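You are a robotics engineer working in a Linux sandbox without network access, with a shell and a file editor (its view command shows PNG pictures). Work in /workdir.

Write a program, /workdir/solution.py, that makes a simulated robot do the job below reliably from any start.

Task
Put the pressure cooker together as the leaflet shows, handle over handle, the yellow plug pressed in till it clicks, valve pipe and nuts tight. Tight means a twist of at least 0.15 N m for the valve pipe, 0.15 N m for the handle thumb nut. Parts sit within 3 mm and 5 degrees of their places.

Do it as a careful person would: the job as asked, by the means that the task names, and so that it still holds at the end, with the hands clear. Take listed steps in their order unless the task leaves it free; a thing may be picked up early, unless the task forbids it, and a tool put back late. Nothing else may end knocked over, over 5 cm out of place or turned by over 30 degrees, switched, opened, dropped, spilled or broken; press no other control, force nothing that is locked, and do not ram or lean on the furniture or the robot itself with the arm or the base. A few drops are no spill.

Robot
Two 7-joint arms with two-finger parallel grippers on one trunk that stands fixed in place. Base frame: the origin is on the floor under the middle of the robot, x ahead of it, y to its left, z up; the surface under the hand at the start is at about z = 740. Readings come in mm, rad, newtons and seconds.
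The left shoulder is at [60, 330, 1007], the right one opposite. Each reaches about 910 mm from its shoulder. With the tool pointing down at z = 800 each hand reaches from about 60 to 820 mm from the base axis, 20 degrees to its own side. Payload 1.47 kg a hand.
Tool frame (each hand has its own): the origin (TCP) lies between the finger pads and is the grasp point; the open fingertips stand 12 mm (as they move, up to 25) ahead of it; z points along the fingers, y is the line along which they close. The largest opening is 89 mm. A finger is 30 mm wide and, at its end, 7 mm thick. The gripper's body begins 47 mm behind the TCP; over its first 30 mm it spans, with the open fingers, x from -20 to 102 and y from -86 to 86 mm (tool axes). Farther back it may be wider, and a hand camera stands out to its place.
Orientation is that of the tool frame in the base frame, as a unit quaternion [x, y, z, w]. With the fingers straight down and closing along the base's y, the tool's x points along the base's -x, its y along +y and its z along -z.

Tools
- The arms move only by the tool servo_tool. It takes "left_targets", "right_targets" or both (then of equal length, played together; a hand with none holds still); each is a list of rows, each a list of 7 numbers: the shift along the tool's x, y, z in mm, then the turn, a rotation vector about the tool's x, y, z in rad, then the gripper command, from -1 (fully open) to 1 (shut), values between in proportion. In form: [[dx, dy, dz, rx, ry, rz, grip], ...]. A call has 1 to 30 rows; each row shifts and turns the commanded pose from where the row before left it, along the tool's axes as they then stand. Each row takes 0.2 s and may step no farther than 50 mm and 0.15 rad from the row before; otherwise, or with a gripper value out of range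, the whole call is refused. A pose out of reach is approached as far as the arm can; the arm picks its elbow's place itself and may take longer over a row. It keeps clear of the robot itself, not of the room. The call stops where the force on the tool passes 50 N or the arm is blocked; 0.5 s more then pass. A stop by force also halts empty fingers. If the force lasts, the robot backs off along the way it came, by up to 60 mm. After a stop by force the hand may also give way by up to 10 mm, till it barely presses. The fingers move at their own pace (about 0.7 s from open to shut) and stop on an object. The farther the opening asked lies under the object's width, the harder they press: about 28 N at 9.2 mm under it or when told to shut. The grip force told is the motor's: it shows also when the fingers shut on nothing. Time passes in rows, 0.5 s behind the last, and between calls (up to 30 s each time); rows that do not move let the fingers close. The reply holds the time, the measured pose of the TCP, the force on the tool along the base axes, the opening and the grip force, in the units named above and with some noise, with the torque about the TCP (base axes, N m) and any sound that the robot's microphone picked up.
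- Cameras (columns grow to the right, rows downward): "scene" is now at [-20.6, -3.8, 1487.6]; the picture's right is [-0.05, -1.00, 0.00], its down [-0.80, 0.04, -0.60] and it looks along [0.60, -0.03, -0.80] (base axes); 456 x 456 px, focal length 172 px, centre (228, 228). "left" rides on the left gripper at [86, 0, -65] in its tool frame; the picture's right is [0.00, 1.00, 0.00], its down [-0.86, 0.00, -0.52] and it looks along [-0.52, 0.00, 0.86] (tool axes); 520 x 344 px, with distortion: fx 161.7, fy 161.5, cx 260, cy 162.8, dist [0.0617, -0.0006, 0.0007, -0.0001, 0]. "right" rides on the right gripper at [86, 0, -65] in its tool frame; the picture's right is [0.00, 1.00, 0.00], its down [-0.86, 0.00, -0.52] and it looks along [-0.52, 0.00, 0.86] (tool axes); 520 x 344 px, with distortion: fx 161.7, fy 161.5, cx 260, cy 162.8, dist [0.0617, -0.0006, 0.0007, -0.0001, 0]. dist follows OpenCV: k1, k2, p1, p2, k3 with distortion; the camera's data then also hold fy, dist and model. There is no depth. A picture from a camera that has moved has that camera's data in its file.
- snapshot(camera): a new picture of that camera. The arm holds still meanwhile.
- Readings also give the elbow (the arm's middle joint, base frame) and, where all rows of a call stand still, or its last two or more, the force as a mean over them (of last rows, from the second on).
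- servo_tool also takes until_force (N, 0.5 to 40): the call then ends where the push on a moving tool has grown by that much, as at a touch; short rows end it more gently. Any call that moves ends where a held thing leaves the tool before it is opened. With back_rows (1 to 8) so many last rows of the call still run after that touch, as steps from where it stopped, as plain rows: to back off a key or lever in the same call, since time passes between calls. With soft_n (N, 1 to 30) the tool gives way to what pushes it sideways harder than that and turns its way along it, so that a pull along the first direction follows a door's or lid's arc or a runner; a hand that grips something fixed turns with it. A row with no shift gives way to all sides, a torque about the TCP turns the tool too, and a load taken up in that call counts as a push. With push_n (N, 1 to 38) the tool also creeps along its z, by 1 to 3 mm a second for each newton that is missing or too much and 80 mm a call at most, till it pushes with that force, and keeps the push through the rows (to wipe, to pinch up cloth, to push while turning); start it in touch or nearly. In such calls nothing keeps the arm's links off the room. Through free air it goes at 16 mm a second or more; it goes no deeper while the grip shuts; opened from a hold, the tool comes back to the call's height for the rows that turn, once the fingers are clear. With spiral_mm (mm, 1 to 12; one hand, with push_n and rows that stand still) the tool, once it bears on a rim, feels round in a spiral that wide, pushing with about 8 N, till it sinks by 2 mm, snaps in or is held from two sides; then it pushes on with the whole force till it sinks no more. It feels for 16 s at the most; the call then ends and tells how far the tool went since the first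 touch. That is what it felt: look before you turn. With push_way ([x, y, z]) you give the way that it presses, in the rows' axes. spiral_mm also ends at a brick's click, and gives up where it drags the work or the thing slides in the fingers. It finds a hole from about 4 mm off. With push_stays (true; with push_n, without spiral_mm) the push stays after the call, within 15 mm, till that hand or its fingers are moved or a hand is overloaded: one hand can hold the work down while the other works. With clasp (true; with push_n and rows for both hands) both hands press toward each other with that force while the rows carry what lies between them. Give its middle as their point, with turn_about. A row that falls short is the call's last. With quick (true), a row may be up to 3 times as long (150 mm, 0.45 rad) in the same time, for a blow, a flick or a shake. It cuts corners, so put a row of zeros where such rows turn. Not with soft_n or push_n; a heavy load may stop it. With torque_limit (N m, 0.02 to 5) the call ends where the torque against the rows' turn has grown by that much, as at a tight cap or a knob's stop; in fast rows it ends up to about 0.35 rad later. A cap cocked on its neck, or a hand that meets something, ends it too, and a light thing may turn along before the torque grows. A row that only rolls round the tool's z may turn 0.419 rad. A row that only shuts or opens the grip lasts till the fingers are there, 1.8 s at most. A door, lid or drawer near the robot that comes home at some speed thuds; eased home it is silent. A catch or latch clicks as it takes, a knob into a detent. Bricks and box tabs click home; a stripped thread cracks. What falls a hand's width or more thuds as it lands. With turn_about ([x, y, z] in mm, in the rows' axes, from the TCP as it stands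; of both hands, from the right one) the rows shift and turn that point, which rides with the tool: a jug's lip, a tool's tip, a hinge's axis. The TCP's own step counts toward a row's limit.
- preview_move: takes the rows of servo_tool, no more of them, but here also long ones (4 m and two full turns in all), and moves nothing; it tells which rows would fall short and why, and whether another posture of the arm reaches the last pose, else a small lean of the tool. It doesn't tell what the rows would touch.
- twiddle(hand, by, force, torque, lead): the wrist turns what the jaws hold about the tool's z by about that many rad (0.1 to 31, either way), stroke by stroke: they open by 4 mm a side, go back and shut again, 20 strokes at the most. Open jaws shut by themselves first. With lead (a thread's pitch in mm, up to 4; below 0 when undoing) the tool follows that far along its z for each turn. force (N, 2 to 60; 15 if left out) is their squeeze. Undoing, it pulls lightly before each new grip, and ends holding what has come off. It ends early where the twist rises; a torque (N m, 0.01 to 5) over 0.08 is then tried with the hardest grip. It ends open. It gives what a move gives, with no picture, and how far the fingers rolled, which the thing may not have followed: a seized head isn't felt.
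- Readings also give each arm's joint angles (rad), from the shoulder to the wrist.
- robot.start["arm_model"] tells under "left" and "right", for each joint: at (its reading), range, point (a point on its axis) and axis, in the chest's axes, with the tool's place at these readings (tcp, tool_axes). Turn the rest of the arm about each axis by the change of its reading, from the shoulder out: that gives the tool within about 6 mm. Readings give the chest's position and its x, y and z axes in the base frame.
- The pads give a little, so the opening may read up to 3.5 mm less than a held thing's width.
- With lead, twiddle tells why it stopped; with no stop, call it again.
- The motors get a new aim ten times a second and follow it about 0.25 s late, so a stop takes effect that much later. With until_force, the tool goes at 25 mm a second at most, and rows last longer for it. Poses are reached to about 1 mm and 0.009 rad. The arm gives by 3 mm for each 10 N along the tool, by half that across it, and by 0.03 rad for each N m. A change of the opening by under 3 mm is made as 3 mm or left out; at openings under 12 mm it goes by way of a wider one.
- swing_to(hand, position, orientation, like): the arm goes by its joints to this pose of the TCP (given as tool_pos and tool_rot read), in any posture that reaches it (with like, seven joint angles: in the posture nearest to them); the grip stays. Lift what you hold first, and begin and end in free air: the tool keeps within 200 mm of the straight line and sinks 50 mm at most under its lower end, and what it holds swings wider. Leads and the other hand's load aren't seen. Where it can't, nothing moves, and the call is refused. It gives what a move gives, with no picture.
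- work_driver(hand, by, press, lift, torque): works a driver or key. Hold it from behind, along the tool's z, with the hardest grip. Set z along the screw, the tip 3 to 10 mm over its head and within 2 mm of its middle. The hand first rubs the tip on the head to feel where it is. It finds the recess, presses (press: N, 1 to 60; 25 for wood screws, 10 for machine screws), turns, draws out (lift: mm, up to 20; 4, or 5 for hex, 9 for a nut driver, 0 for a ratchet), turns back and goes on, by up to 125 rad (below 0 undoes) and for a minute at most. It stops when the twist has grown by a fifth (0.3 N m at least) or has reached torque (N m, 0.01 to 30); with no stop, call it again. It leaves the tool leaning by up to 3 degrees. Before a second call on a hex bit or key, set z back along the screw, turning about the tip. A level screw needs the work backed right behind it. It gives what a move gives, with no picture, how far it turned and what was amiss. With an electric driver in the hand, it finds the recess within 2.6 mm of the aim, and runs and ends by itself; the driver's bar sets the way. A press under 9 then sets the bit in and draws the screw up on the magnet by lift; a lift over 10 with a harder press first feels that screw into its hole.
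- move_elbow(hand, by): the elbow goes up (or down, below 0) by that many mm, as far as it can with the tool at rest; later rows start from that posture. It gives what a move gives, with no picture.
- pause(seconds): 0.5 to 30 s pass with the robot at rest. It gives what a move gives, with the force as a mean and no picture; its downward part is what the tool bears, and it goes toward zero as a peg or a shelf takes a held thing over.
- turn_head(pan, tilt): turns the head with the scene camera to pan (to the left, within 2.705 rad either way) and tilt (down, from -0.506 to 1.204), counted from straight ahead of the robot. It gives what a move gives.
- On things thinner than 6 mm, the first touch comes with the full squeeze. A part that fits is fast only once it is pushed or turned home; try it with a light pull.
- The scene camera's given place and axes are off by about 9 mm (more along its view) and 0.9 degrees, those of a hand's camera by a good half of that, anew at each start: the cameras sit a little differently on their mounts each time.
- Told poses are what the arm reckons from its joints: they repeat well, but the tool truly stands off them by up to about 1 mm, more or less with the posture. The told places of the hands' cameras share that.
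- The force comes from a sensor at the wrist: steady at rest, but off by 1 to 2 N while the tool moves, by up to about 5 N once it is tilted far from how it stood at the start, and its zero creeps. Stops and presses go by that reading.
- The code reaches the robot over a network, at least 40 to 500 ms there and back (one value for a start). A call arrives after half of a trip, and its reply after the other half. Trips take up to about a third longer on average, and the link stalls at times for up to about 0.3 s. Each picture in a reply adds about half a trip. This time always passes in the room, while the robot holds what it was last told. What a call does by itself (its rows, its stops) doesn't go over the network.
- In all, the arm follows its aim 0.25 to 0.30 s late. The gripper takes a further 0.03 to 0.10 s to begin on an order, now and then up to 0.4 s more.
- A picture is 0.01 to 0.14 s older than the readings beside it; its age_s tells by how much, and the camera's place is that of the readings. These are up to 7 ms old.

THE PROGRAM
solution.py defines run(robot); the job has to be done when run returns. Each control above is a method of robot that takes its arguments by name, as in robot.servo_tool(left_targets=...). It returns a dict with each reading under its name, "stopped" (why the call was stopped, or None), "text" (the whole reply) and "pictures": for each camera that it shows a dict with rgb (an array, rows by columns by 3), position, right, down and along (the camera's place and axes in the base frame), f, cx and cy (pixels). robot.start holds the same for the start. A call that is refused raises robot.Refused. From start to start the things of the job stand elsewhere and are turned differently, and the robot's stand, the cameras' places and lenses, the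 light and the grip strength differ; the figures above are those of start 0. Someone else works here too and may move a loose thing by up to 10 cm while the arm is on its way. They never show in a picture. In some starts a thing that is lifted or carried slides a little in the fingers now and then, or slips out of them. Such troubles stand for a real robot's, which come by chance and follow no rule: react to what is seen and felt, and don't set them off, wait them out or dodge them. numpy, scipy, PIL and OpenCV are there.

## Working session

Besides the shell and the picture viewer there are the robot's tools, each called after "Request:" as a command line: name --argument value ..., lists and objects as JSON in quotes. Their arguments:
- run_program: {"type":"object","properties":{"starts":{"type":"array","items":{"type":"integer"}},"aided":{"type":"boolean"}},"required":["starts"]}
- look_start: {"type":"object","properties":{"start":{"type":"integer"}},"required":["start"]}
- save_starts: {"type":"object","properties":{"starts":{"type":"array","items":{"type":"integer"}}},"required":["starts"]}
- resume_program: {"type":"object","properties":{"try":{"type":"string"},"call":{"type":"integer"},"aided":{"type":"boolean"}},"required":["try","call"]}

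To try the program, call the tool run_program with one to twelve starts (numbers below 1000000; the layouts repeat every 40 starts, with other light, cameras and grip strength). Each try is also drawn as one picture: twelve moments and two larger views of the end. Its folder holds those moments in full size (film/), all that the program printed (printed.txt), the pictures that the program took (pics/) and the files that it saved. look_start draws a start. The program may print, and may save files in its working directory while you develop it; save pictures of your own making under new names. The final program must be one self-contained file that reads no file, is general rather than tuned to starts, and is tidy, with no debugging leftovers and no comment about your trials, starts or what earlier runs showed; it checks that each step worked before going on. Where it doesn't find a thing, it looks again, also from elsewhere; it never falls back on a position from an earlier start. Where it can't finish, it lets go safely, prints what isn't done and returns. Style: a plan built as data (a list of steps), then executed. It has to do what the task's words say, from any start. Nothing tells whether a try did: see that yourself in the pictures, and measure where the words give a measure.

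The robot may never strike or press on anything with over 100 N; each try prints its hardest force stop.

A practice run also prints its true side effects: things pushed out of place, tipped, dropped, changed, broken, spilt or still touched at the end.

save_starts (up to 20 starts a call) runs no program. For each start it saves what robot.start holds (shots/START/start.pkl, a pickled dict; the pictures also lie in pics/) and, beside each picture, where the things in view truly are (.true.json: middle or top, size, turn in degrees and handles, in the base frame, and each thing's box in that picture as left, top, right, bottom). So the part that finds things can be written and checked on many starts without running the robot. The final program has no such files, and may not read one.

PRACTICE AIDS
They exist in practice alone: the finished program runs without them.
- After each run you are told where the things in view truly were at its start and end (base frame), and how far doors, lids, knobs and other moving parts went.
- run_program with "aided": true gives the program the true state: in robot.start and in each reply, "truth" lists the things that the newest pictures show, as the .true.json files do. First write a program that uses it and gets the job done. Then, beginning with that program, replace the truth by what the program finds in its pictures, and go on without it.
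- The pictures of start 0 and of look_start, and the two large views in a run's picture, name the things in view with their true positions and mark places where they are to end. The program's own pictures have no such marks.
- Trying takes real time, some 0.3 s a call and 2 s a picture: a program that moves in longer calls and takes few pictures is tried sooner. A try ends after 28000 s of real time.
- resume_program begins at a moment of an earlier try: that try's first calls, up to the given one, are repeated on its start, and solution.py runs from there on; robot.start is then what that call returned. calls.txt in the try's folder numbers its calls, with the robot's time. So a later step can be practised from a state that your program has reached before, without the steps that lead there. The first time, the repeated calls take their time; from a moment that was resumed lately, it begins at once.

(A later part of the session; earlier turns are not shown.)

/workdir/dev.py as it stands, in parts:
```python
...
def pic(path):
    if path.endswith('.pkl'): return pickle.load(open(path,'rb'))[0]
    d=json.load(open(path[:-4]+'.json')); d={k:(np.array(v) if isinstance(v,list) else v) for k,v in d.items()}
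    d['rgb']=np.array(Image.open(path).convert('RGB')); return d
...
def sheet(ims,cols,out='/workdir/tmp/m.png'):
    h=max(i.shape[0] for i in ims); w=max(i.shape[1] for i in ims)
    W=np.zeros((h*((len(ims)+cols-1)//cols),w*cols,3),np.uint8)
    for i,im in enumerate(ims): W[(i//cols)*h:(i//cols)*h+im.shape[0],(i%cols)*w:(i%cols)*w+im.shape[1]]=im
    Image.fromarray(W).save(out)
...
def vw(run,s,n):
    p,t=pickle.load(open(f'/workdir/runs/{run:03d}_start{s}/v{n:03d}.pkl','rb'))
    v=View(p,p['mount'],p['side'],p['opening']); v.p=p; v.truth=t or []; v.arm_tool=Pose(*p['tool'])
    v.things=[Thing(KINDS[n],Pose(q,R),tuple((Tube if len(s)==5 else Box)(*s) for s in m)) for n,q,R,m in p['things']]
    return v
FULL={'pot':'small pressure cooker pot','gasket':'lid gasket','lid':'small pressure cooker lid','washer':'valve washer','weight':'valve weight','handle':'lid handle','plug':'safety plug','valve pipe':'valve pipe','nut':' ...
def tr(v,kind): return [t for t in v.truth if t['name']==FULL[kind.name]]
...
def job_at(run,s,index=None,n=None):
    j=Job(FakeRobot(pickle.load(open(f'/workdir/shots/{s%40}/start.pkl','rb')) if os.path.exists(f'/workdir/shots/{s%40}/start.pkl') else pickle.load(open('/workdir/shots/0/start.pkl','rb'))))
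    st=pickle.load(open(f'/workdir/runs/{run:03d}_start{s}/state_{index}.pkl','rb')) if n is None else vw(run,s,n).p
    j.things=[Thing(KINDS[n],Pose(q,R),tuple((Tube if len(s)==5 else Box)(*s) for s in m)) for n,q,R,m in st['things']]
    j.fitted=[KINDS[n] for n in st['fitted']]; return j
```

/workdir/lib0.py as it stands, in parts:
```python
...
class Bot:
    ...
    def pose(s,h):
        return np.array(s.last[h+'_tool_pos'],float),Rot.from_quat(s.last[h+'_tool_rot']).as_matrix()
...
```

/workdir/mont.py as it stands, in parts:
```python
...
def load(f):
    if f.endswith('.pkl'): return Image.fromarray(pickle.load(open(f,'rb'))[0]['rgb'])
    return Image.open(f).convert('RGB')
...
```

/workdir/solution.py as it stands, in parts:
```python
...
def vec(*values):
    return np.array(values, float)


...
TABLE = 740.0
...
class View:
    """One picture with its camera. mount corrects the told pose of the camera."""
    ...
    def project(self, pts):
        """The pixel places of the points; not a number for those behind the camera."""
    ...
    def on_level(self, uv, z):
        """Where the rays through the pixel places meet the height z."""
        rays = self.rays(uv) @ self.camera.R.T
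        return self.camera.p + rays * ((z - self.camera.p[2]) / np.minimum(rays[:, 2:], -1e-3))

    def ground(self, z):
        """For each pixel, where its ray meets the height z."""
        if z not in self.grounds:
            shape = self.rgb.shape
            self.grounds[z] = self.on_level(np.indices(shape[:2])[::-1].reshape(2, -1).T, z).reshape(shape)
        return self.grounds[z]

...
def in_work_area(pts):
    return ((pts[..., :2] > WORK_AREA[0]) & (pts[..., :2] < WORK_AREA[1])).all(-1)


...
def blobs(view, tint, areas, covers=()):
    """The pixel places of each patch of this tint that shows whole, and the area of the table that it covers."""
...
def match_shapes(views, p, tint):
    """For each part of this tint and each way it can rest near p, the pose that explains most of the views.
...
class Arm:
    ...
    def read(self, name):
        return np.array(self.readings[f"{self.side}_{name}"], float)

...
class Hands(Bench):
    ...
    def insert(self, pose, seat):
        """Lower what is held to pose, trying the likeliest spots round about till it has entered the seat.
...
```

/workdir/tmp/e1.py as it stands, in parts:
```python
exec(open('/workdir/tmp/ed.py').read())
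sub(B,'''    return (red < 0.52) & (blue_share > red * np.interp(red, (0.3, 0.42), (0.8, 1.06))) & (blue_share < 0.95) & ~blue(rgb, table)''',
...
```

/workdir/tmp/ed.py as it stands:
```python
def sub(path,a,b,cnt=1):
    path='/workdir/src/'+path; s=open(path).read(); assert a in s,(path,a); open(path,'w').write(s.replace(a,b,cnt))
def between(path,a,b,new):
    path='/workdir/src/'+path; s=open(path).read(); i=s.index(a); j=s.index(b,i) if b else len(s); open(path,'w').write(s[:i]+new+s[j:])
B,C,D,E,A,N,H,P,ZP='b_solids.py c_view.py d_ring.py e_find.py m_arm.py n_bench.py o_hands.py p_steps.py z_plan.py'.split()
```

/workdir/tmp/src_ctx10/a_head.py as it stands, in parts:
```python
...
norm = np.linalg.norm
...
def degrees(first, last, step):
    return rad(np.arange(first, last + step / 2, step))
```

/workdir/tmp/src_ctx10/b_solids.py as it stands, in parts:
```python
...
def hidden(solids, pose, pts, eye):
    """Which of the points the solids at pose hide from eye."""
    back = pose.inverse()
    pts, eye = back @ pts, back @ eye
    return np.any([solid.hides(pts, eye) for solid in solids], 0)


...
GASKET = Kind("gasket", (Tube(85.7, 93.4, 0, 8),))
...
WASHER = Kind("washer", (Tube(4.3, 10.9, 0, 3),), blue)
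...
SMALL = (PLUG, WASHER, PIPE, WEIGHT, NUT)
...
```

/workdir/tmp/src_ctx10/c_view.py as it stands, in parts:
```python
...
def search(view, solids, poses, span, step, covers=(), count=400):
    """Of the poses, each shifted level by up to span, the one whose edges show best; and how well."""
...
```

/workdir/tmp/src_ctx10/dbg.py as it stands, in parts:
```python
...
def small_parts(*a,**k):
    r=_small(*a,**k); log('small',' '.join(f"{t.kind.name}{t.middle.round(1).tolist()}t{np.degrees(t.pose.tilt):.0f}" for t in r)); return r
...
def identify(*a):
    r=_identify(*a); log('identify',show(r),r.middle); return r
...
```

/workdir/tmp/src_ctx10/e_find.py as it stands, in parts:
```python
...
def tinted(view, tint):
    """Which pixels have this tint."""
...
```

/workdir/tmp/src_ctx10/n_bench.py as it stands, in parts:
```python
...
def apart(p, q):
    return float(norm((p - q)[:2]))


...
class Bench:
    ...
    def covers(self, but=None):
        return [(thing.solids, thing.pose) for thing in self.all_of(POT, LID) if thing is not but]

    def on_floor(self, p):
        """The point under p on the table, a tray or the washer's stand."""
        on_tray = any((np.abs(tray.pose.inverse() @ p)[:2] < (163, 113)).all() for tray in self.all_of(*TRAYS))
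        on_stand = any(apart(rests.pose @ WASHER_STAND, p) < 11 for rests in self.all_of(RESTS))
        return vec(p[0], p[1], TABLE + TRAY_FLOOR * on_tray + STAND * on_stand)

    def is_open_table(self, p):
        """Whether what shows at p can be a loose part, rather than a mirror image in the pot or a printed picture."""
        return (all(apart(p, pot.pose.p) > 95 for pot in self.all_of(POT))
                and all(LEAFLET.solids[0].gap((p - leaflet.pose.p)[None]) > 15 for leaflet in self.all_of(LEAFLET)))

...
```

```bash
cd /workdir && sed -n 1,135p src/e_find.py; grep -n -A8 "^def \(yellow\|blue\|black\|grey\|red\)" src/*.py | cut -d- -f3- | grep -v "^$"; ls runs/064_start131/pics/*.png | sed 's/.*\///; s/.png//' | tail -n +36 | tr '\n' ' '
```

```text
# ---------------------------------------------------------------- finding things in pictures

WORK_AREA = vec(340, -640), vec(930, 680)


def in_work_area(pts):
    return ((pts[..., :2] > WORK_AREA[0]) & (pts[..., :2] < WORK_AREA[1])).all(-1)


def tinted(view, tint):
    """Which pixels have this tint."""
    if tint not in view.masks:
        on_table = in_work_area(view.ground(TABLE + 8))
        mask = tint(cv2.GaussianBlur(view.rgb, (0, 0), 0.7), np.median(view.rgb[on_table | ~on_table.any()], 0))
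        view.masks[tint] = cv2.morphologyEx(mask.astype(np.uint8), cv2.MORPH_CLOSE, np.ones((3, 3))) > 0
    return view.masks[tint]


def faces(kind, pose, pts, eye):
    """Which of the points the thing at pose hides from eye with its tinted solids, and which with the others."""
    solids = kind.solids[kind.telling]
    coloured, whole = hidden(solids, pose, pts, eye), hidden(kind.solids, pose, pts, eye)
    if (pose.inverse() @ eye)[2] < solids[0].low:
        coloured &= ~hidden(set(kind.solids) - set(solids), pose, pts, eye)
    return coloured, whole & ~coloured


def coverage(view, kind, pose):
    """The share of the thing's tinted faces, at pose, that have their tint in the view."""
    uv = np.maximum(np.nan_to_num(view.project(pose @ wireframe(kind.solids[kind.telling]))), 0).astype(int)
    (left, top), (right, bottom) = uv.min(0), uv.max(0) + 2
    inside = faces(kind, pose, view.ground(TABLE - 5)[top:bottom, left:right], view.camera.p)[0]
    return float(tinted(view, kind.tint)[top:bottom, left:right][inside].sum() / max(inside.sum(), 40))


def blobs(view, tint, areas, covers=()):
    """The pixel places of each patch of this tint that shows whole, and the area of the table that it covers."""
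    ground = view.ground(TABLE + 8)
    on_table = in_work_area(ground)
    count, labels = cv2.connectedComponents(tinted(view, tint).astype(np.uint8))
    footprint = np.abs(np.cross(*np.gradient(ground, axis=(0, 1)))[..., 2])
    sizes = np.bincount(labels.ravel(), footprint.ravel())
    patches = [(labels == k, sizes[k]) for k in range(1, count) if areas[0] < sizes[k] < areas[1]]
    return [(np.argwhere(patch)[:, ::-1], size) for patch, size in patches
            if on_table[patch].all() and view.shows(ground[patch], covers).mean() > 0.97]


def resting(kind, axes):
    """The pose with these axes in which a small part rests over the origin."""
    pts = wireframe(kind.solids) @ axes.T
    low, high = pts.min(0), pts.max(0)
    return Pose(-vec(*(low + high)[:2] / 2, low[2]), axes)


@lru_cache
def attitudes(kind):
    """The ways a small part can rest: standing, on its head, on its side, or tipped onto its stem or collar."""
    if kind.height < kind.body.outer:
        return [[Pose()]]
    return [[resting(kind, turn(Z * yaw) @ turn(Y * rad(tilt))) for yaw in degrees(0, 345 * (tilt % 180 > 0), 15)]
            for tilt in (0, 90, 180) + {PIPE: (116,), NUT: (47,)}.get(kind, ())]


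def is_lying(thing):
    return abs(thing.pose.R[2, 2]) < 0.8


Match = namedtuple("Match", "gain full thing")
RIM_LEVEL = {yellow: 0.56, blue: 0.12, black: 0.25}  # where a part's true rim lies in its blurred mask
LEEWAY = 12
PATCH = np.stack(np.meshgrid(*[np.arange(-30.0 - LEEWAY, 31 + LEEWAY)] * 2, 0.0), -1)[:, :, 0]


def evidence(view, p, tint):
    """A patch of the floor behind a part at p, and how much each of its points speaks for this tint and for steel."""
    patch = view.on_level(view.project(p + Z * 10)[None], p[2] - 1)[0] + PATCH
    uv = view.project(patch)
    soft, level = cv2.GaussianBlur(tinted(view, tint).astype(np.float32), (0, 0), 1), RIM_LEVEL[tint]
    own = np.interp(sample(soft, uv), (level - 0.12, level + 0.12), (0, 1))
    steel = sample(tinted(view, grey).astype(np.float32), uv) * (1 - own)
    votes = np.array([2 * own - 1, steel + 0.45 * own - 0.15]) * view.shows(patch)
    return patch[LEEWAY:-LEEWAY, LEEWAY:-LEEWAY], votes.astype(np.float32)


def match_shapes(views, p, tint):
    """For each part of this tint and each way it can rest near p, the pose that explains most of the views.

    Gives the area that it explains, the area that it should, and the part; the best comes first.
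    """
    patches, matches = [evidence(view, p, tint) for view in views], []

    def match(kind, pose):
        gains, full = 0, 0
        for view, (patch, votes) in zip(views, patches):
            for vote, face, worth in zip(votes, faces(kind, pose, patch, view.camera.p), (1, 0.5)):
                gains = gains + cv2.matchTemplate(vote, face.astype(np.float32), cv2.TM_CCORR)
                full += worth * face.sum()
        shift = PATCH[30:-30, 30:-30].reshape(-1, 3)[gains.argmax()]
        return Match(gains.max() * (1 if pose.tilt < 0.1 else 0.96), full, Thing(kind, pose.shifted(0.92 * shift)))

    for kind in (kind for kind in SMALL if kind.tint is tint):
        for group in attitudes(kind):
            matches.append(max((match(kind, attitude.shifted(p)) for attitude in group), key=lambda found: found.gain))
    return sorted(matches, key=lambda found: -found.gain)


def small_parts(view, on_floor, covers, within):
    """The small parts that lie within this distance of the camera's foot."""
    matches, found = [], []
    for tint in (yellow, blue, black, grey):
        for blob, area in blobs(view, tint, (80, 1500), covers):
            p = view.on_level(blob.mean(0)[None], TABLE + 12)[0]
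            if norm((p - view.camera.p)[:2]) < within:
                match = match_shapes([view], on_floor(p), black if tint is grey else tint)[0]
                matches += [match] * bool(match.gain > 0.35 * max(match.full, area))
    for match in sorted(matches, key=lambda match: -match.gain):
        if all(norm(match.thing.middle - other.middle) > 14 for other in found):
            found.append(match.thing)
    return found


def identify(views, p, tint):
    """The small part near p whose tint and edges fit the close views best."""
    def rated(match):
        kind, pose = match.thing.kind, match.thing.pose
        pose, share = fit(views, kind.solids, pose, LEVEL_TURNED if is_lying(match.thing) else LEVEL, (1.6, 1.2),
                          pivot=Z * kind.height / 2)
        return match.gain * (0.6 + share), Thing(kind, pose)

    return max(map(rated, match_shapes(views, p, tint)), key=lambda rating: rating[0])[1]


def spot_gasket(view, z):
src/b_solids.py:146:def yellow(rgb, table):
    r, g, b = np.moveaxis(rgb, -1, 0)
    glint = (g > 1.25 * table[1]) & (g - b > 2 * np.abs(r - g) + 26)
    return glint | (g - b > 0.33 * (g + b) + 4)
src/b_solids.py:152:def blue(rgb, table):
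    return rgb[..., 2] - rgb[..., 0] > 0.14 * (rgb[..., 2] + rgb[..., 0]) + 8
src/b_solids.py:156:def black(rgb, table):
    red, _, blue_share = np.moveaxis(rgb / table, -1, 0)
    greyer_than_shade = blue_share > red * np.interp(red, (0.3, 0.42, 0.6), (0.8, 1.06, 1.2))
    return (red < 0.68) & (blue_share < 1.05) & greyer_than_shade & ~blue(rgb, table)
src/b_solids.py:162:def grey(rgb, table):
    """Black plastic or bare steel."""
    red, _, blue_share = np.moveaxis(rgb / table, -1, 0)
    near_blue = cv2.dilate(blue(rgb, table).astype(np.uint8), np.ones((7, 7))) > 0
    return black(rgb, table) | (blue_share > 1.27 * red) & ~near_blue
@dataclass(frozen=True, eq=False)
class Kind:
src/d_ring.py:5:def redness(rgb):
    r, g, b = np.moveaxis(rgb, -1, 0)
    return (r - g - np.maximum(g - b, 0)) / (r + 12)
def ring_rim(view, guess):
    """Rays, in the camera's axes, through the outer rim of the red ring that lies near guess."""
    red = (redness(cv2.GaussianBlur(view.rgb, (0, 0), 0.7)) > 0.2).astype(np.uint8)
    contours = [c[::2, 0] for c in cv2.findContours(red, cv2.RETR_LIST, cv2.CHAIN_APPROX_NONE)[0] if len(c) > 40]
166_left 180_right 184_right 188_right 192_right 197_right 201_right 204_left 208_right 212_right 217_right 221_right 225_right 230_right 234_right 237_right 240_left 244_right 248_right 253_right 257_right 260_left 263_right 268_right 272_right 276_right 281_right 285_right 290_left 294_left 297_left 301_right 306_left 309_right 313_right 317_right 322_right 326_right 329_left 332_right 336_right 341_right 345_right 348_left 351_right 355_right 360_right 364_right 368_right 372_right 376_right 382_left 385_left 388_left 393_right 400_left 403_right 407_right 412_right 416_right 420_right 424_right 428_right 431_right 435_left 438_right 442_right 449_right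 453_right 458_right 461_left 464_right 468_right 472_right 476_right 480_right 486_left 489_left 492_left 496_right 501_left 504_right 508_right 512_right 516_right 520_right 525_right 529_right 532_right 535_left 538_right 542_right 549_right 554_right 557_left 560_right 564_right 568_right 572_right 576_right 581_right 586_left 589_left 592_left 596_right 600_left 603_right 608_right 612_right 616_right 620_right 624_right 628_right 631_left 635_right 639_right 646_right 650_right 653_left 656_right 660_right 665_right 669_right 673_right 677_right 681_right 684_right 689_left 695_left 698_left 703_right 707_left 710_right 714_right 718_right 722_right 726_right 730_right 734_right 738_right 741_left 744_right 748_right 752_right 756_right 759_left 762_right 766_right 770_right 775_right 779_right 783_right 
```

```bash
cd /workdir && python3 - <<'E'
import cv2,numpy as np
ims=[cv2.putText(cv2.imread(f'runs/064_start131/pics/{n}_right.png'),n,(5,20),0,.7,(0,0,255),2) for n in ('137','188','192','208','217','221')]
cv2.imwrite('tmp/m.png',np.vstack([np.hstack(ims[:3]),np.hstack(ims[3:])]))
E
cat runs/064_start131/pics/188_right.json | head -c 600; sed -n '/^class View/,/def project/p' src/c_view.py
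```

```text
{"position": [796.0, -319.4, 885.1], "right": [-0.4954, -0.8686, -0.0059], "down": [-0.8639, 0.492, 0.1082], "along": [-0.0911, 0.0587, -0.9941], "f": 161.7, "cx": 260.0, "cy": 162.8, "fy": 161.5, "dist": [0.0617, -0.0006, 0.0007, -0.0001, 0], "model": "radial", "age_s": 0.027}class View:
    """One picture with its camera. mount corrects the told pose of the camera."""

    def __init__(self, picture, mount=np.zeros(6), side=None, opening=FULL_OPENING):
        axes = np.stack([picture[key] for key in ("right", "down", "along")], 1)
        self.told = Pose(picture["position"], Rotation.from_matrix(axes).as_matrix())
        self.camera = self.told.nudged(mount)
        self.focal = vec(picture["f"], picture.get("fy", picture["f"]))
        self.centre = vec(picture["cx"], picture["cy"]) - 0.5
        self.dist = picture.get("dist", np.zeros(5))
        self.rgb = picture["rgb"].astype(np.float32)
        self.grounds, self.masks = {}, {}
        self.tool = self.told @ CAMERAS[side].inverse() if side else None
        self.covers = [(hand_solids(opening, 2.0), self.tool)] if side else []

    def shows(self, pts, covers=()):
        """Which points lie in the picture, with neither the hand nor one of the covers before them."""
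        uv = np.nan_to_num(self.project(pts), nan=-1)
        seen = ((uv > 3) & (uv < np.array(self.rgb.shape[1::-1]) - 4)).all(-1)
        for solids, pose in (*self.covers, *covers):
            seen &= ~hidden(solids, pose, pts, self.camera.p)
        return seen

    def project(self, pts):
```

View /workdir/tmp/m.png

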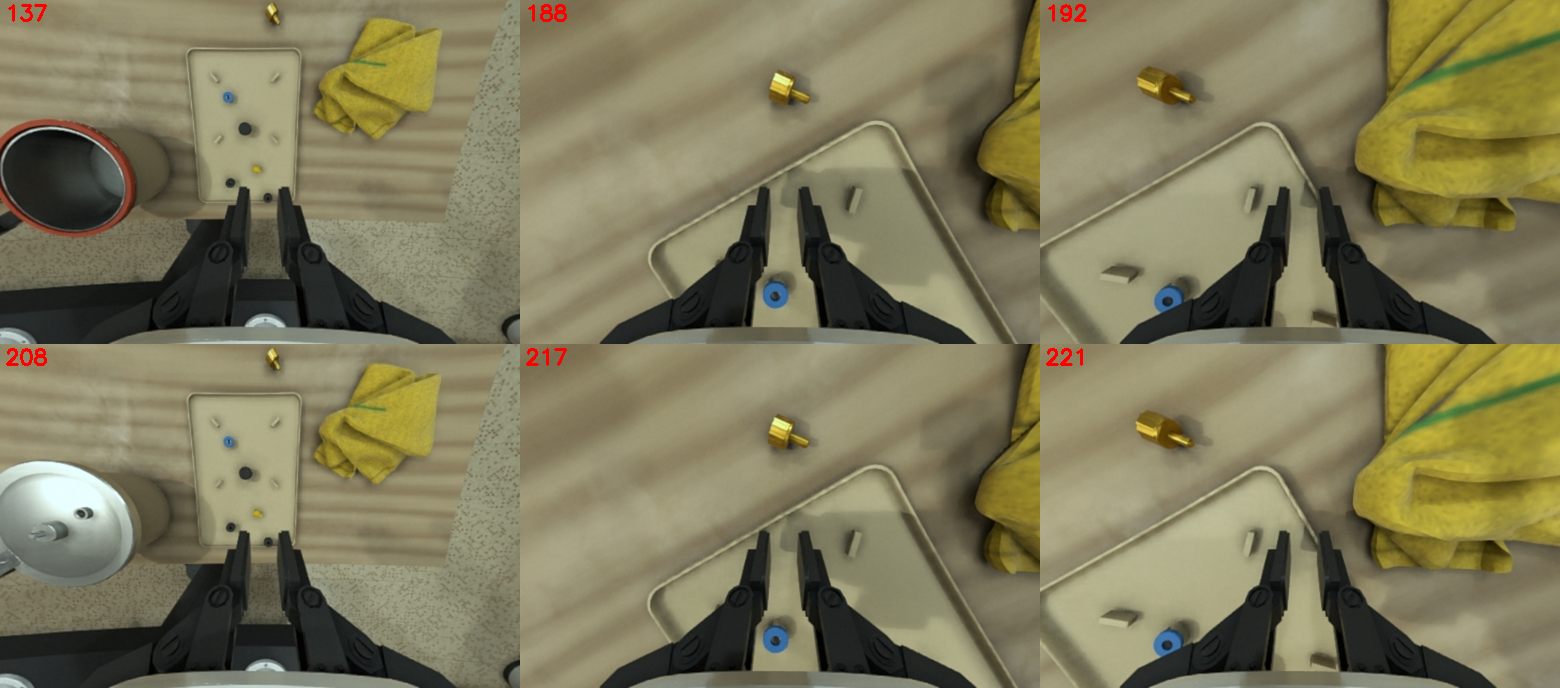

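```bash
cd /workdir && cat > tmp/pv.py <<'E'
import sys,json; sys.path.insert(0,'/workdir')
from solution import *
import solution as S
np.set_printoptions(precision=1,suppress=True,linewidth=200)
def pv(folder,name,opening=46):
    j=json.load(open(f'/workdir/runs/{folder}/pics/{name}.json')); j={k:(np.array(v) if isinstance(v,list) else v) for k,v in j.items()}
    j['rgb']=cv2.imread(f'/workdir/runs/{folder}/pics/{name}.png')[...,::-1]
    return View(j,np.zeros(6),name.split('_')[1],opening)
E
cat > tmp/y2.py <<'E'
exec(open('/workdir/tmp/pv.py').read())
for n in ('008','137','208','240','263'):
    v=pv('064_start131',n+'_right')
    uv=v.project(vec(533,-310,752)[None])[0].round().astype(int)
    print(n,uv,'table',np.median(v.rgb[in_work_area(v.ground(TABLE+8))],0))
    for blob,area in blobs(v,yellow,(10,1500)):
        p=v.on_level(blob.mean(0)[None],TABLE+12)[0]
        m=match_shapes([v],vec(*p[:2],744),yellow)[0]
        print('   ',p,len(blob),round(area),m.thing.kind.name,round(m.gain),round(m.full))
v=pv('064_start131','137_right')
b=cv2.GaussianBlur(v.rgb,(0,0),.7)[163:177,250:264]
print((100*(b[...,1]-b[...,2]-4)/(b[...,1]+b[...,2])).round().astype(int)); print(v.rgb[170,252:263].astype(int).tolist())
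E
python3 tmp/y2.py
```

```text
008 [255 168] table [127. 119.  88.]
    [ 834.5 -344.7  752. ] 159 462 plug 323 328
    [ 749.2 -207.5  752. ] 237 860 valve pipe 454 565
    [ 749.7 -379.5  752. ] 187 690 valve pipe 458 539
    [ 533.  -314.9  752. ] 46 263 plug 173 255
137 [255 168] table [142. 133. 100.]
    [ 834.8 -344.5  752. ] 156 449 plug 323 327
    [ 732.  -355.7  752. ] 5 19 valve pipe 407 530
    [ 600.8 -226.2  752. ] 10 50 valve pipe 58 455
    [ 581.6 -249.4  752. ] 61 320 plug 37 282
    [ 566.9 -218.2  752. ] 66 351 plug 194 283
    [ 558.9 -255.2  752. ] 3 16 valve pipe 7 488
    [ 547.5 -230.8  752. ] 5 28 plug 80 299
    [ 531.3 -314.   752. ] 43 247 plug 144 245
    [ 491.9 -304.7  752. ] 120 728 valve pipe 442 543
208 [255 169] table [148. 142. 109.]
    [ 835.2 -344.3  752. ] 145 425 plug 320 328
    [ 531.5 -313.7  752. ] 42 241 plug 140 256Traceback (most recent call last):
  File "/workdir/tmp/y2.py", line 3, in <module>
    v=pv('064_start131',n+'_right')
  File "<string>", line 6, in pv
FileNotFoundError: [Errno 2] No such file or directory: '/workdir/runs/064_start131/pics/240_right.json'
```

```bash
cd /workdir && cat > tmp/y2.py <<'E'
exec(open('/workdir/tmp/pv.py').read())
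ims=[]
for pair in (('197','201'),('225','230'),('234','237'),('253','257')):
    vs=[pv('064_start131',n+'_right',20) for n in pair]
    for v in vs:
        uv=v.project(vec(533,-310,752)[None])[0].round().astype(int); print(pair,v.camera.p,uv)
        if 40<uv[0]<480 and 40<uv[1]<300:
            c=v.rgb[uv[1]-40:uv[1]+40,uv[0]-40:uv[0]+40,::-1].astype(np.uint8); m=tinted(v,yellow)[uv[1]-40:uv[1]+40,uv[0]-40:uv[0]+40]
            ims.append(cv2.resize(np.vstack([c,np.dstack([m*255]*3).astype(np.uint8)]),None,fx=3,fy=3,interpolation=0))
    if norm(vs[0].camera.p[:2]-(533,-310))<60:
        for m in match_shapes(vs,vec(533,-310,744),yellow): print('  ',m.thing.kind.name,round(np.degrees(m.thing.pose.tilt)),round(m.gain),round(m.full))
cv2.imwrite('tmp/m.png',np.hstack(ims))
E
python3 tmp/y2.py
```

```text
('197', '201') [ 588.4 -211.8  886.2] [373 137]
('197', '201') [ 777.5 -373.7  893. ] [217 253]
('225', '230') [ 552.3 -308.9  888.8] [261  93]
('225', '230') [ 552.7 -202.6  889.3] [403  91]
   valve pipe 90 1030 1290
   valve pipe 180 1015 1498
   valve pipe 116 951 1373
   valve pipe 0 823 1198
   plug 0 677 713
   plug 90 564 733
   plug 180 531 646
('234', '237') [ 777.1 -372.9  894. ] [217 253]
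('234', '237') [ 776.9 -269.2  893.8] [287 253]
('253', '257') [ 551.8 -307.4  889.4] [263  92]
('253', '257') [ 551.7 -202.5  889.1] [403  89]
   valve pipe 90 1029 1292
   valve pipe 180 1025 1494
   valve pipe 116 965 1371
   valve pipe 0 835 1198
   plug 0 673 710
   plug 90 568 734
   plug 180 529 647
```

View /workdir/tmp/m.png

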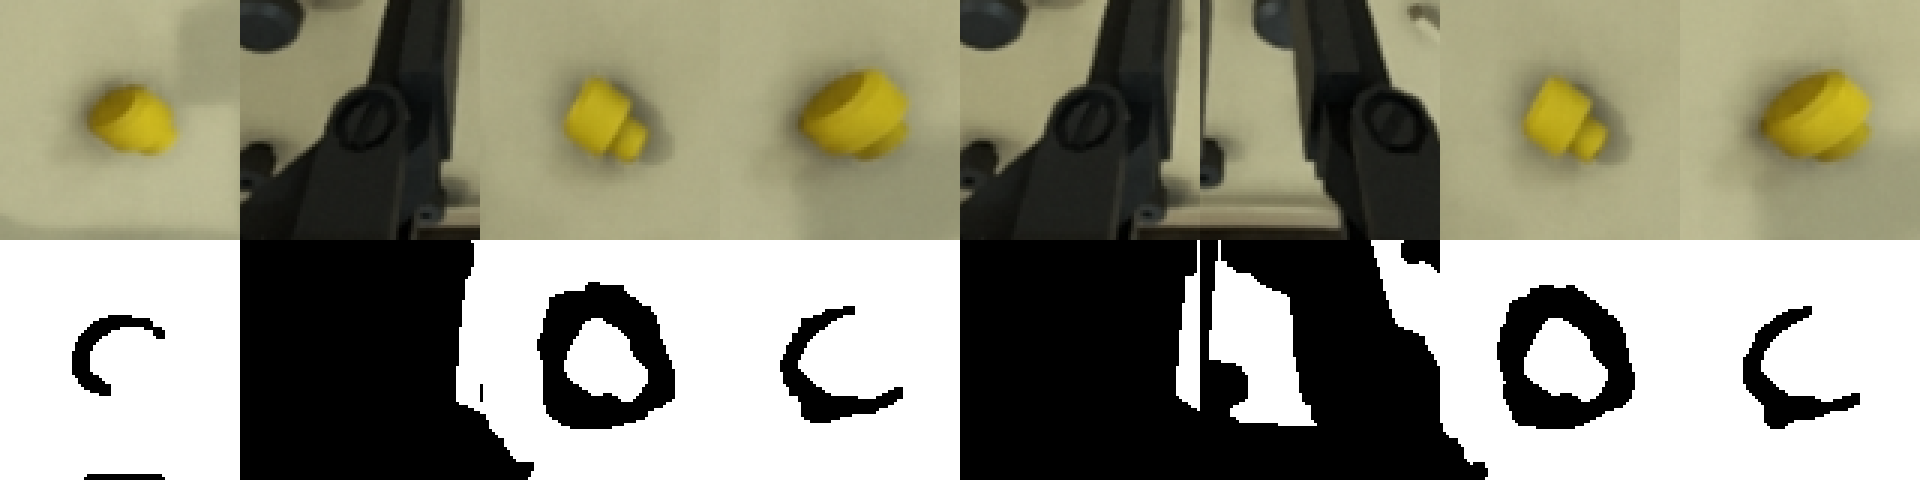

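```bash
cd /workdir && head -c 1500 tmp/sp3.py; echo; echo ----; head -c 2200 dev.py; ls shots | wc -l; ls runs/*/v001.pkl | wc -l; sed -n 140,168p src/b_solids.py
```

```text
exec(open('dev.py').read())
# re-identify every logged pair of views of a nut, against the truth
import re
from collections import Counter
C=Counter()
for run in map(int,sys.argv[1:]):
  for d in sorted(glob.glob(f'runs/{run:03d}_start*')):
    s=int(d.split('start')[1]); L=open(d+'/log.txt').read().split('\n')
    for i,l in enumerate(L):
        if 'identify nut' in l and 'look #' in L[i-1] and 'look #' not in L[i-2]:
            n=int(re.search(r'#(\d+)',L[i-1])[1]); c=vec(*map(float,re.findall(r'-?\d+\.?\d*',l.split('[')[-1])))
            vs=[vw(run,s,n-1),vw(run,s,n)]; j=job_at(run,s,n=n)
            t=min(vs[0].truth,key=lambda t:norm(vec(*t['centre'])-c))
            r=identify(vs,j.on_floor(c),black); k=(t['name'][-6:],round(t['tilt']/5)*5,r.kind.name,round(np.degrees(r.pose.tilt)))
            C[k]+=1
            if abs(k[1]-k[3])>6: print(run,s,n,k)
print(C)

----
import glob,pickle,json,sys,os
for f in sorted(glob.glob('/workdir/src/[a-z]_*.py')): exec(compile(open(f).read(),f,'exec'))
from PIL import Image
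np.set_printoptions(precision=2,suppress=True,linewidth=160)
def pic(path):
    if path.endswith('.pkl'): return pickle.load(open(path,'rb'))[0]
    d=json.load(open(path[:-4]+'.json')); d={k:(np.array(v) if isinstance(v,list) else v) for k,v in d.items()}
    d['rgb']=np.array(Image.open(path).convert('RGB')); return d
def draw(view,items,centre=None,half=None,size=600,gain=1.0,flip=True):
    """items: list of (solids,pose[,others]) or arrays of 3D points"""
    P=[]
    for it in items:
        if isinstance(it,np.ndarray): P.append(view.project(it.reshape(-1,3)))
        else:
            pts,_=view.outline(*it); P.append(view.project(it[1]@pts))
    A=np.concatenate(P) if P else np.zeros((0,2))
    if centre is None: c=(np.nanmin(A,0)+np.nanmax(A,0))/2
    else: c=view.project(np.array(centre,float)) if len(centre)==3 else np.array(centre,float)
    if half is None: half=np.nanmax(np.abs(A-c))*1.15+4
    s=size/(2*half)*(-1 if flip else 1)
    M=np.array([[s,0,size/2-s*c[0]],[0,s,size/2-s*c[1]]])
    im=np.clip(255*(np.clip(cv2.warpAffine(view.rgb,M,(size,size),flags=cv2.INTER_CUBIC),0,255)/255)**(1/gain),0,255).astype(np.uint8)
    for k,a in enumerate(P):
        for q in a:
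            if np.isfinite(q).all(): cv2.circle(im,tuple(np.round((M[:,:2]@q+M[:,2])*16).astype(int).clip(-99999,99999).tolist()),18,[(0,255,0),(255,0,255),(0,255,255)][k%3],-1,cv2.LINE_AA,4)
    return im
def sheet(ims,cols,out='/workdir/tmp/m.png'):
    h=max(i.shape[0] for i in ims); w=max(i.shape[1] for i in ims)
    W=np.zeros((h*((len(ims)+cols-1)//cols),w*cols,3),np.uint8)
    for i,im in enumerate(ims): W[(i//cols)*h:(i//cols)*h+im.shape[0],(i%cols)*w:(i%cols)*w+im.shape[1]]=im
    Image.fromarray(W).save(out)
def gfit(pics,model,x0,reaches=(4,3,2,1.5,1.5),prior=None,mount=None,verbose=True):
    """model(x)->list of (solids,pose); mount(x)->6 vector. shapes may depend on x."""
    x=np.array(x0,float)
    for reach in reaches:
        obs=[]
        for p in pics:
            v=View(p,mount(x))
            for k,(solids,pose) in en40
129
SOCKET_X, SOCKET_TOP = -50.0, 29.3
BRACKET_TOP, STUD_TOP, STUDS_X = 17.0, 42.0, (94.0, 136.0)
TAB_TOP = 12.0
WASHER_STAND = vec(75, 35, 0)


def yellow(rgb, table):
    r, g, b = np.moveaxis(rgb, -1, 0)
    glint = (g > 1.25 * table[1]) & (g - b > 2 * np.abs(r - g) + 26)
    return glint | (g - b > 0.33 * (g + b) + 4)


def blue(rgb, table):
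    return rgb[..., 2] - rgb[..., 0] > 0.14 * (rgb[..., 2] + rgb[..., 0]) + 8


def black(rgb, table):
    red, _, blue_share = np.moveaxis(rgb / table, -1, 0)
    greyer_than_shade = blue_share > red * np.interp(red, (0.3, 0.42, 0.6), (0.8, 1.06, 1.2))
    return (red < 0.68) & (blue_share < 1.05) & greyer_than_shade & ~blue(rgb, table)


def grey(rgb, table):
    """Black plastic or bare steel."""
    red, _, blue_share = np.moveaxis(rgb / table, -1, 0)
    near_blue = cv2.dilate(blue(rgb, table).astype(np.uint8), np.ones((7, 7))) > 0
    return black(rgb, table) | (blue_share > 1.27 * red) & ~near_blue
```

Request:
save_starts --starts '[1000,1001,1002,1003,1004,1005,1006,1007,1008,1009,1010,1011,1012,1013,1014,1015,1016,1017,1018,1019]'

```text
shots/1000: start.pkl, pics/000_scene.true.json, pics/000_right.true.json, pics/000_left.true.json
shots/1001: start.pkl, pics/000_scene.true.json, pics/000_right.true.json, pics/000_left.true.json
shots/1002: start.pkl, pics/000_scene.true.json, pics/000_right.true.json, pics/000_left.true.json
shots/1003: start.pkl, pics/000_scene.true.json, pics/000_right.true.json, pics/000_left.true.json
shots/1004: start.pkl, pics/000_scene.true.json, pics/000_right.true.json, pics/000_left.true.json
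shots/1005: start.pkl, pics/000_scene.true.json, pics/000_right.true.json, pics/000_left.true.json
shots/1006: start.pkl, pics/000_scene.true.json, pics/000_right.true.json, pics/000_left.true.json
shots/1007: start.pkl, pics/000_scene.true.json, pics/000_right.true.json, pics/000_left.true.json
shots/1008: start.pkl, pics/000_scene.true.json, pics/000_right.true.json, pics/000_left.true.json
shots/1009: start.pkl, pics/000_scene.true.json, pics/000_right.true.json, pics/000_left.true.json
shots/1010: start.pkl, pics/000_scene.true.json, pics/000_right.true.json, pics/000_left.true.json
shots/1011: start.pkl, pics/000_scene.true.json, pics/000_right.true.json, pics/000_left.true.json
shots/1012: start.pkl, pics/000_scene.true.json, pics/000_right.true.json, pics/000_left.true.json
shots/1013: start.pkl, pics/000_scene.true.json, pics/000_right.true.json, pics/000_left.true.json
shots/1014: start.pkl, pics/000_scene.true.json, pics/000_right.true.json, pics/000_left.true.json
shots/1015: start.pkl, pics/000_scene.true.json, pics/000_right.true.json, pics/000_left.true.json
shots/1016: start.pkl, pics/000_scene.true.json, pics/000_right.true.json, pics/000_left.true.json
shots/1017: start.pkl, pics/000_scene.true.json, pics/000_right.true.json, pics/000_left.true.json
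shots/1018: start.pkl, pics/000_scene.true.json, pics/000_right.true.json, pics/000_left.true.json
shots/1019: start.pkl, pics/000_scene.true.json, pics/000_right.true.json, pics/000_left.true.json
```

```bash
cd /workdir && cat > tmp/cc.py <<'E'
exec(open('dev.py').read())
rows=[]
for d in sorted(glob.glob('shots/*')):
    T=json.load(open(d+'/pics/000_right.true.json')); T=T if isinstance(T,list) else T.get('things',T)
    p=pic(d+'/pics/000_right.png'); v=View(p,side='right')
    t=[t for t in T if t['name']=='lid gasket']
    if not t: continue
    c=vec(*t[0]['centre']); pts=np.array([c+vec(x,y,-12) for x in range(-50,51,10) for y in range(-50,51,10)])
    uv=v.project(pts).astype(int); ok=(uv>0).all(1)&(uv[:,0]<520)&(uv[:,1]<344)
    if ok.sum()>20: rows.append((int(d[6:]),*np.median(v.rgb[uv[ok,1],uv[ok,0]],0)))
for s in (131,):
    v=View(pic(f'runs/064_start{s}/pics/000_right.png'),side='right'); c=vec(665,-285,756)
    uv=v.project(np.array([c+vec(x,y,-12) for x in range(-50,51,10) for y in range(-50,51,10)])).astype(int); ok=(uv>0).all(1)
    rows.append((s,*np.median(v.rgb[uv[ok,1],uv[ok,0]],0)))
A=np.array(rows); F=np.c_[A[:,2],A[:,1]/A[:,2],A[:,3]/A[:,2]]
print(len(A),np.percentile(F,[0,5,25,50,75,95,100],axis=0).T,F.std(0),A[-1],F[-1],sep='\n')
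E
python3 tmp/cc.py; grep -n -A12 "^def vw\|^def job_at" dev.py | cut -c1-220 | head -30
```

```text
61
[[ 27.    32.    99.   148.   168.   206.   232.  ]
 [  0.99   1.06   1.09   1.12   1.14   1.19   1.3 ]
 [  0.72   0.73   0.77   0.8    0.82   0.86   0.9 ]]
[56.65  0.05  0.04]
[131. 164. 161. 129.]
[161.     1.02   0.8 ]
61:def vw(run,s,n):
62-    p,t=pickle.load(open(f'/workdir/runs/{run:03d}_start{s}/v{n:03d}.pkl','rb'))
63-    v=View(p,p['mount'],p['side'],p['opening']); v.p=p; v.truth=t or []; v.arm_tool=Pose(*p['tool'])
64-    v.things=[Thing(KINDS[n],Pose(q,R),tuple((Tube if len(s)==5 else Box)(*s) for s in m)) for n,q,R,m in p['things']]
65-    return v
66-FULL={'pot':'small pressure cooker pot','gasket':'lid gasket','lid':'small pressure cooker lid','washer':'valve washer','weight':'valve weight','handle':'lid handle','plug':'safety plug','valve pipe':'valve pipe','nut
67-def tr(v,kind): return [t for t in v.truth if t['name']==FULL[kind.name]]
68-def tpose(v,kind):
69-    t=tr(v,kind)
70-    if not t: return None
71-    t=t[0]; a=rad(t['yaw']); off={'pot':(70.5,65),'lid':(23.5,23.5),'handle':(158,9),'gasket':(0,4)}[kind.name]
72-    return upright(vec(*t['centre'])-off[0]*toward(a)-Z*off[1],a)
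73-def pp(P): return f"{P.p.round(1).tolist()} y{np.degrees(P.yaw):.1f} t{np.degrees(P.tilt):.0f}"
--
76:def job_at(run,s,index=None,n=None):
77-    j=Job(FakeRobot(pickle.load(open(f'/workdir/shots/{s%40}/start.pkl','rb')) if os.path.exists(f'/workdir/shots/{s%40}/start.pkl') else pickle.load(open('/workdir/shots/0/start.pkl','rb'))))
78-    st=pickle.load(open(f'/workdir/runs/{run:03d}_start{s}/state_{index}.pkl','rb')) if n is None else vw(run,s,n).p
79-    j.things=[Thing(KINDS[n],Pose(q,R),tuple((Tube if len(s)==5 else Box)(*s) for s in m)) for n,q,R,m in st['things']]
80-    j.fitted=[KINDS[n] for n in st['fitted']]; return j
```

```bash
cd /workdir && cat > tmp/ds.py <<'E'
exec(open('dev.py').read())
import re
from collections import Counter
cases=[]; seen=set(); cast={}
for d in sorted(glob.glob('runs/0[3-6]*_start*'),reverse=True):
    run=int(d[5:8]); s=int(d.split('start')[1])
    if not os.path.exists(d+'/log.txt') or not os.path.exists(d+'/state_0.pkl') or run<40: continue
    L=open(d+'/log.txt').read().split('\n')
    try: v=vw(run,s,2)
    except Exception as e: continue
    t=tr(v,GASKET)
    if not t: continue
    uv=v.project(np.array([vec(*t[0]['centre'])+vec(x,y,-12) for x in range(-50,51,10) for y in range(-50,51,10)])).astype(int)
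    cast[s]=np.median(v.rgb[uv[:,1],uv[:,0]],0)
    for i,l in enumerate(L):
        if 'identify ' in l and 'look #' in L[i-1] and 'look #' not in L[i-2]:
            n=int(re.search(r'#(\d+)',L[i-1])[1]); c=vec(*map(float,re.findall(r'-?\d+\.?\d*',l.split('[')[-1])))
            v=vw(run,s,n-1); ts=[t for t in v.truth if t['name'] in [FULL[k.name] for k in SMALL] and norm(vec(*t['centre'])-c)<9]
            if not ts: continue
            t=ts[0]; key=(s,t['name'],round(t['tilt']/10))
            if key in seen: continue
            seen.add(key); cases.append((run,s,n,t,job_at(run,s,n=n).on_floor(c)))
pickle.dump((cases,cast),open('tmp/cases.pkl','wb'))
print(len(cases),len(cast),Counter((t['name'],round(t['tilt'],-1)) for *_,t,_ in cases))
A=np.array(list(cast.values())); print(np.percentile(np.c_[A[:,1],A[:,0]/A[:,1],A[:,2]/A[:,1]],[0,5,25,50,75,95,100],axis=0).T)
E
python3 tmp/ds.py
```

```text
216 48 Counter({('valve washer', 0): 41, ('valve weight', 0): 40, ('handle thumb nut', 0): 40, ('safety plug', 90): 36, ('valve pipe', 0): 34, ('valve pipe', 90): 8, ('safety plug', 0): 5, ('valve washer', 180): 3, ('handle thumb nut', 180): 3, ('valve weight', 90): 2, ('handle thumb nut', 90): 2, ('valve weight', 180): 1, ('valve pipe', 120): 1})
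[[130.   132.75 148.75 162.5  179.25 189.3  194.  ]
 [  1.03   1.07   1.11   1.13   1.15   1.16   1.18]
 [  0.71   0.72   0.77   0.78   0.8    0.83   0.84]]
```

```bash
cd /workdir && cat > tmp/rb.py <<'E'
import os; os.environ['OMP_NUM_THREADS']=os.environ['OPENBLAS_NUM_THREADS']='1'
exec(open('dev.py').read()); cv2.setNumThreads(1)
from collections import Counter
from multiprocessing import Pool
cases,cast=pickle.load(open('tmp/cases.pkl','rb'))
VAR={'own':None,'green':(170,1.0,.73),'cyan':(160,1.0,.87),'red':(160,1.22,.71),'mag':(160,1.22,.88),'dark':(112,1.12,.78),'bright':(210,1.12,.78)}
def recast(v,s,var):
    if VAR[var]:
        g,r,b=VAR[var]; sat=v.rgb>=254; v.rgb=np.where(sat,255,np.clip(v.rgb*vec(g*r,g,g*b)/cast[s],0,255).round()).astype(np.float32)
    return v
def one(a):
    (run,s,n,t,p),var=a; vs=[recast(vw(run,s,k),s,var) for k in (n-1,n)]; j=job_at(run,s,n=n); c=vec(*t['centre'])
    found=[f for f in small_parts(vs[0],j.on_floor,j.covers(),150) if j.is_open_table(f.middle)]
    spur=sum(all(apart(f.middle,vec(*u['centre']))>15 for u in vs[0].truth) for f in found)
    f=min(found,key=lambda f:apart(f.middle,c),default=None)
    if f is None or apart(f.middle,c)>20: return var,(run,s,n),t['name'],'lost',spur,0
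    r=identify(vs,j.on_floor(f.middle),f.kind.tint); tilt=np.degrees(r.pose.tilt)
    bad='kind' if FULL[r.kind.name]!=t['name'] else 'tilt' if abs(tilt-t['tilt'])>10 and r.kind is not WASHER else 'ok'
    return var,(run,s,n),t['name'],bad,spur,apart(r.middle,c)
if __name__=='__main__':
    names=sys.argv[1].split(','); step=int(sys.argv[2]); vs=sys.argv[3].split(',') if len(sys.argv)>3 else list(VAR)
    cs=[c for c in cases if any(n in c[3]['name'] for n in names)][::step]
    R=Pool(2).map(one,[(c,v) for v in vs for c in cs])
    for v in vs:
        r=[x for x in R if x[0]==v]; e=[x[5] for x in r if x[3]=='ok']
        print(v,dict(Counter(x[3] if x[3]=='ok' else x[2][-5:]+' '+x[3] for x in r)),'spurious',sum(x[4] for x in r),'err',np.percentile(e,[50,95,100]),[x[1] for x in r if x[3]!='ok'][:6])
E
time python3 tmp/rb.py e 3
```

```text
own {'ok': 72} spurious 0 err [0.63 1.49 2.06] []
green {' plug kind': 5, 'ok': 66, ' pipe lost': 1} spurious 39 err [0.61 1.55 2.05] [(62, 91, 37), (59, 95, 45), (56, 33, 39), (56, 22, 39), (56, 11, 37), (47, 32, 107)]
cyan {'ok': 72} spurious 2 err [0.64 1.45 2.07] []
red {'ok': 72} spurious 0 err [0.64 1.53 2.05] []
mag {'ok': 71, ' pipe kind': 1} spurious 0 err [0.63 1.54 2.06] [(62, 87, 37)]
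dark {'ok': 72} spurious 0 err [0.64 1.46 2.05] []
bright {'ok': 72} spurious 5 err [0.64 1.5  2.05] []
real	5m55.418s
user	11m24.726s
sys	0m6.934s
```

```bash
cd /workdir && cat > tmp/gl.py <<'E'
exec(open('tmp/rb.py').read().split("if __name__")[0])
FG,BG=[],[]
def feats(v):
    rgb=cv2.GaussianBlur(v.rgb,(0,0),.7); tb=np.median(v.rgb[in_work_area(v.ground(TABLE+8))],0)
    loc=cv2.medianBlur(rgb.astype(np.uint8),61).astype(np.float32)+1
    return np.dstack([rgb,rgb/tb,rgb/loc])
def get(c):
    run,s,n,t,p=c; vs=[vw(run,s,k) for k in (n-1,n)]; r=identify(vs,p,yellow); fg,bg=[],[]
    for v in vs:
        G=v.ground(TABLE-5); m=hidden(r.solids,r.pose,G,v.camera.p).astype(np.uint8); F=feats(v)
        main=F[...,1]-F[...,2]>.33*(F[...,1]+F[...,2])+4
        fg.append(F[(cv2.erode(m,np.ones((3,3)))>0)&~main]); ring=(cv2.dilate(m,np.ones((141,141)))>0)&~(cv2.dilate(m|main,np.ones((7,7)))>0)
        bg.append(F[ring][::7])
    return np.concatenate(fg),np.concatenate(bg)
R=Pool(2).map(get,[c for c in cases if 'pipe' in c[3]['name'] or 'plug' in c[3]['name']])
fg,bg=(np.concatenate(x) for x in zip(*R)); print(len(fg),len(bg),sorted(len(r[0]) for r in R)[-20:])
pickle.dump((fg,bg),open('tmp/gl.pkl','wb'))
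ims=[]
for k in (3,6):
    im=np.full((500,600,3),255,np.uint8)
    for A,col in ((bg,(150,150,150)),(fg,(255,0,0))):
        x=(A[:,k+1]*200).clip(0,599).astype(int); y=(500-(A[:,k+2]/A[:,k+1]-.5)*500).clip(0,499).astype(int); im[y,x]=col
    for x in (1,1.25,1.5,2): cv2.line(im,(int(x*200),0),(int(x*200),500),(0,0,255),1)
    for y in (.8,.9,1,1.2): cv2.line(im,(0,int(500-(y-.5)*500)),(600,int(500-(y-.5)*500)),(0,160,0),1)
    ims.append(im)
sheet(ims,2)
E
python3 tmp/gl.py
```

```text
2727 688209 [24, 27, 28, 29, 29, 32, 36, 37, 39, 42, 47, 65, 82, 87, 132, 231, 240, 258, 295, 480]
```

View /workdir/tmp/m.png

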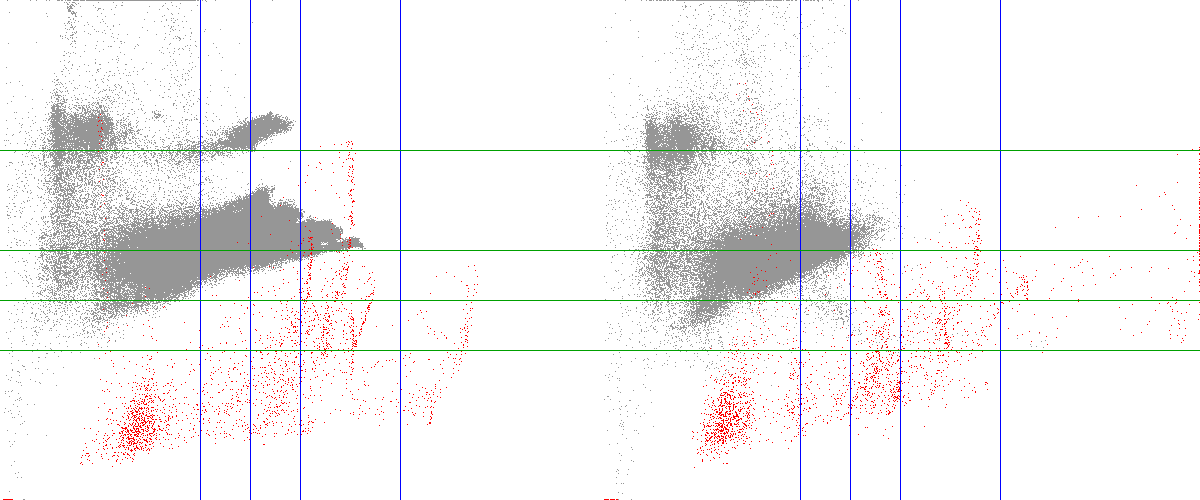

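```bash
cd /workdir && python3 - <<'E'
exec(open('tmp/ed.py').read())
sub(B,"""    r, g, b = np.moveaxis(rgb, -1, 0)
    glint = (g > 1.25 * table[1]) & (g - b > 2 * np.abs(r - g) + 26)
    return glint | (g - b > 0.33 * (g + b) + 4)
""","""    _, g, b = np.moveaxis(rgb, -1, 0)
    _, green, blue_share = np.moveaxis(rgb / table, -1, 0)
    glint = (green > 1.25) & (blue_share < green * np.interp(green, (1.25, 1.8), (0.88, 0.96)))
    return glint | (g - b > 0.33 * (g + b) + 4)
""")
E
time timeout 570 python3 tmp/rb.py plug,pipe 1 own,green,mag,bright
```

```text
own {'ok': 84} spurious 1 err [0.66 1.53 2.1 ] []
green {'ok': 84} spurious 1 err [0.68 1.55 2.11] []
mag {'ok': 84} spurious 1 err [0.65 1.4  2.1 ] []
bright {'ok': 83, ' pipe lost': 1} spurious 1 err [0.66 1.53 2.11] [(62, 87, 37)]
real	4m12.222s
user	8m10.231s
sys	0m4.280s
```

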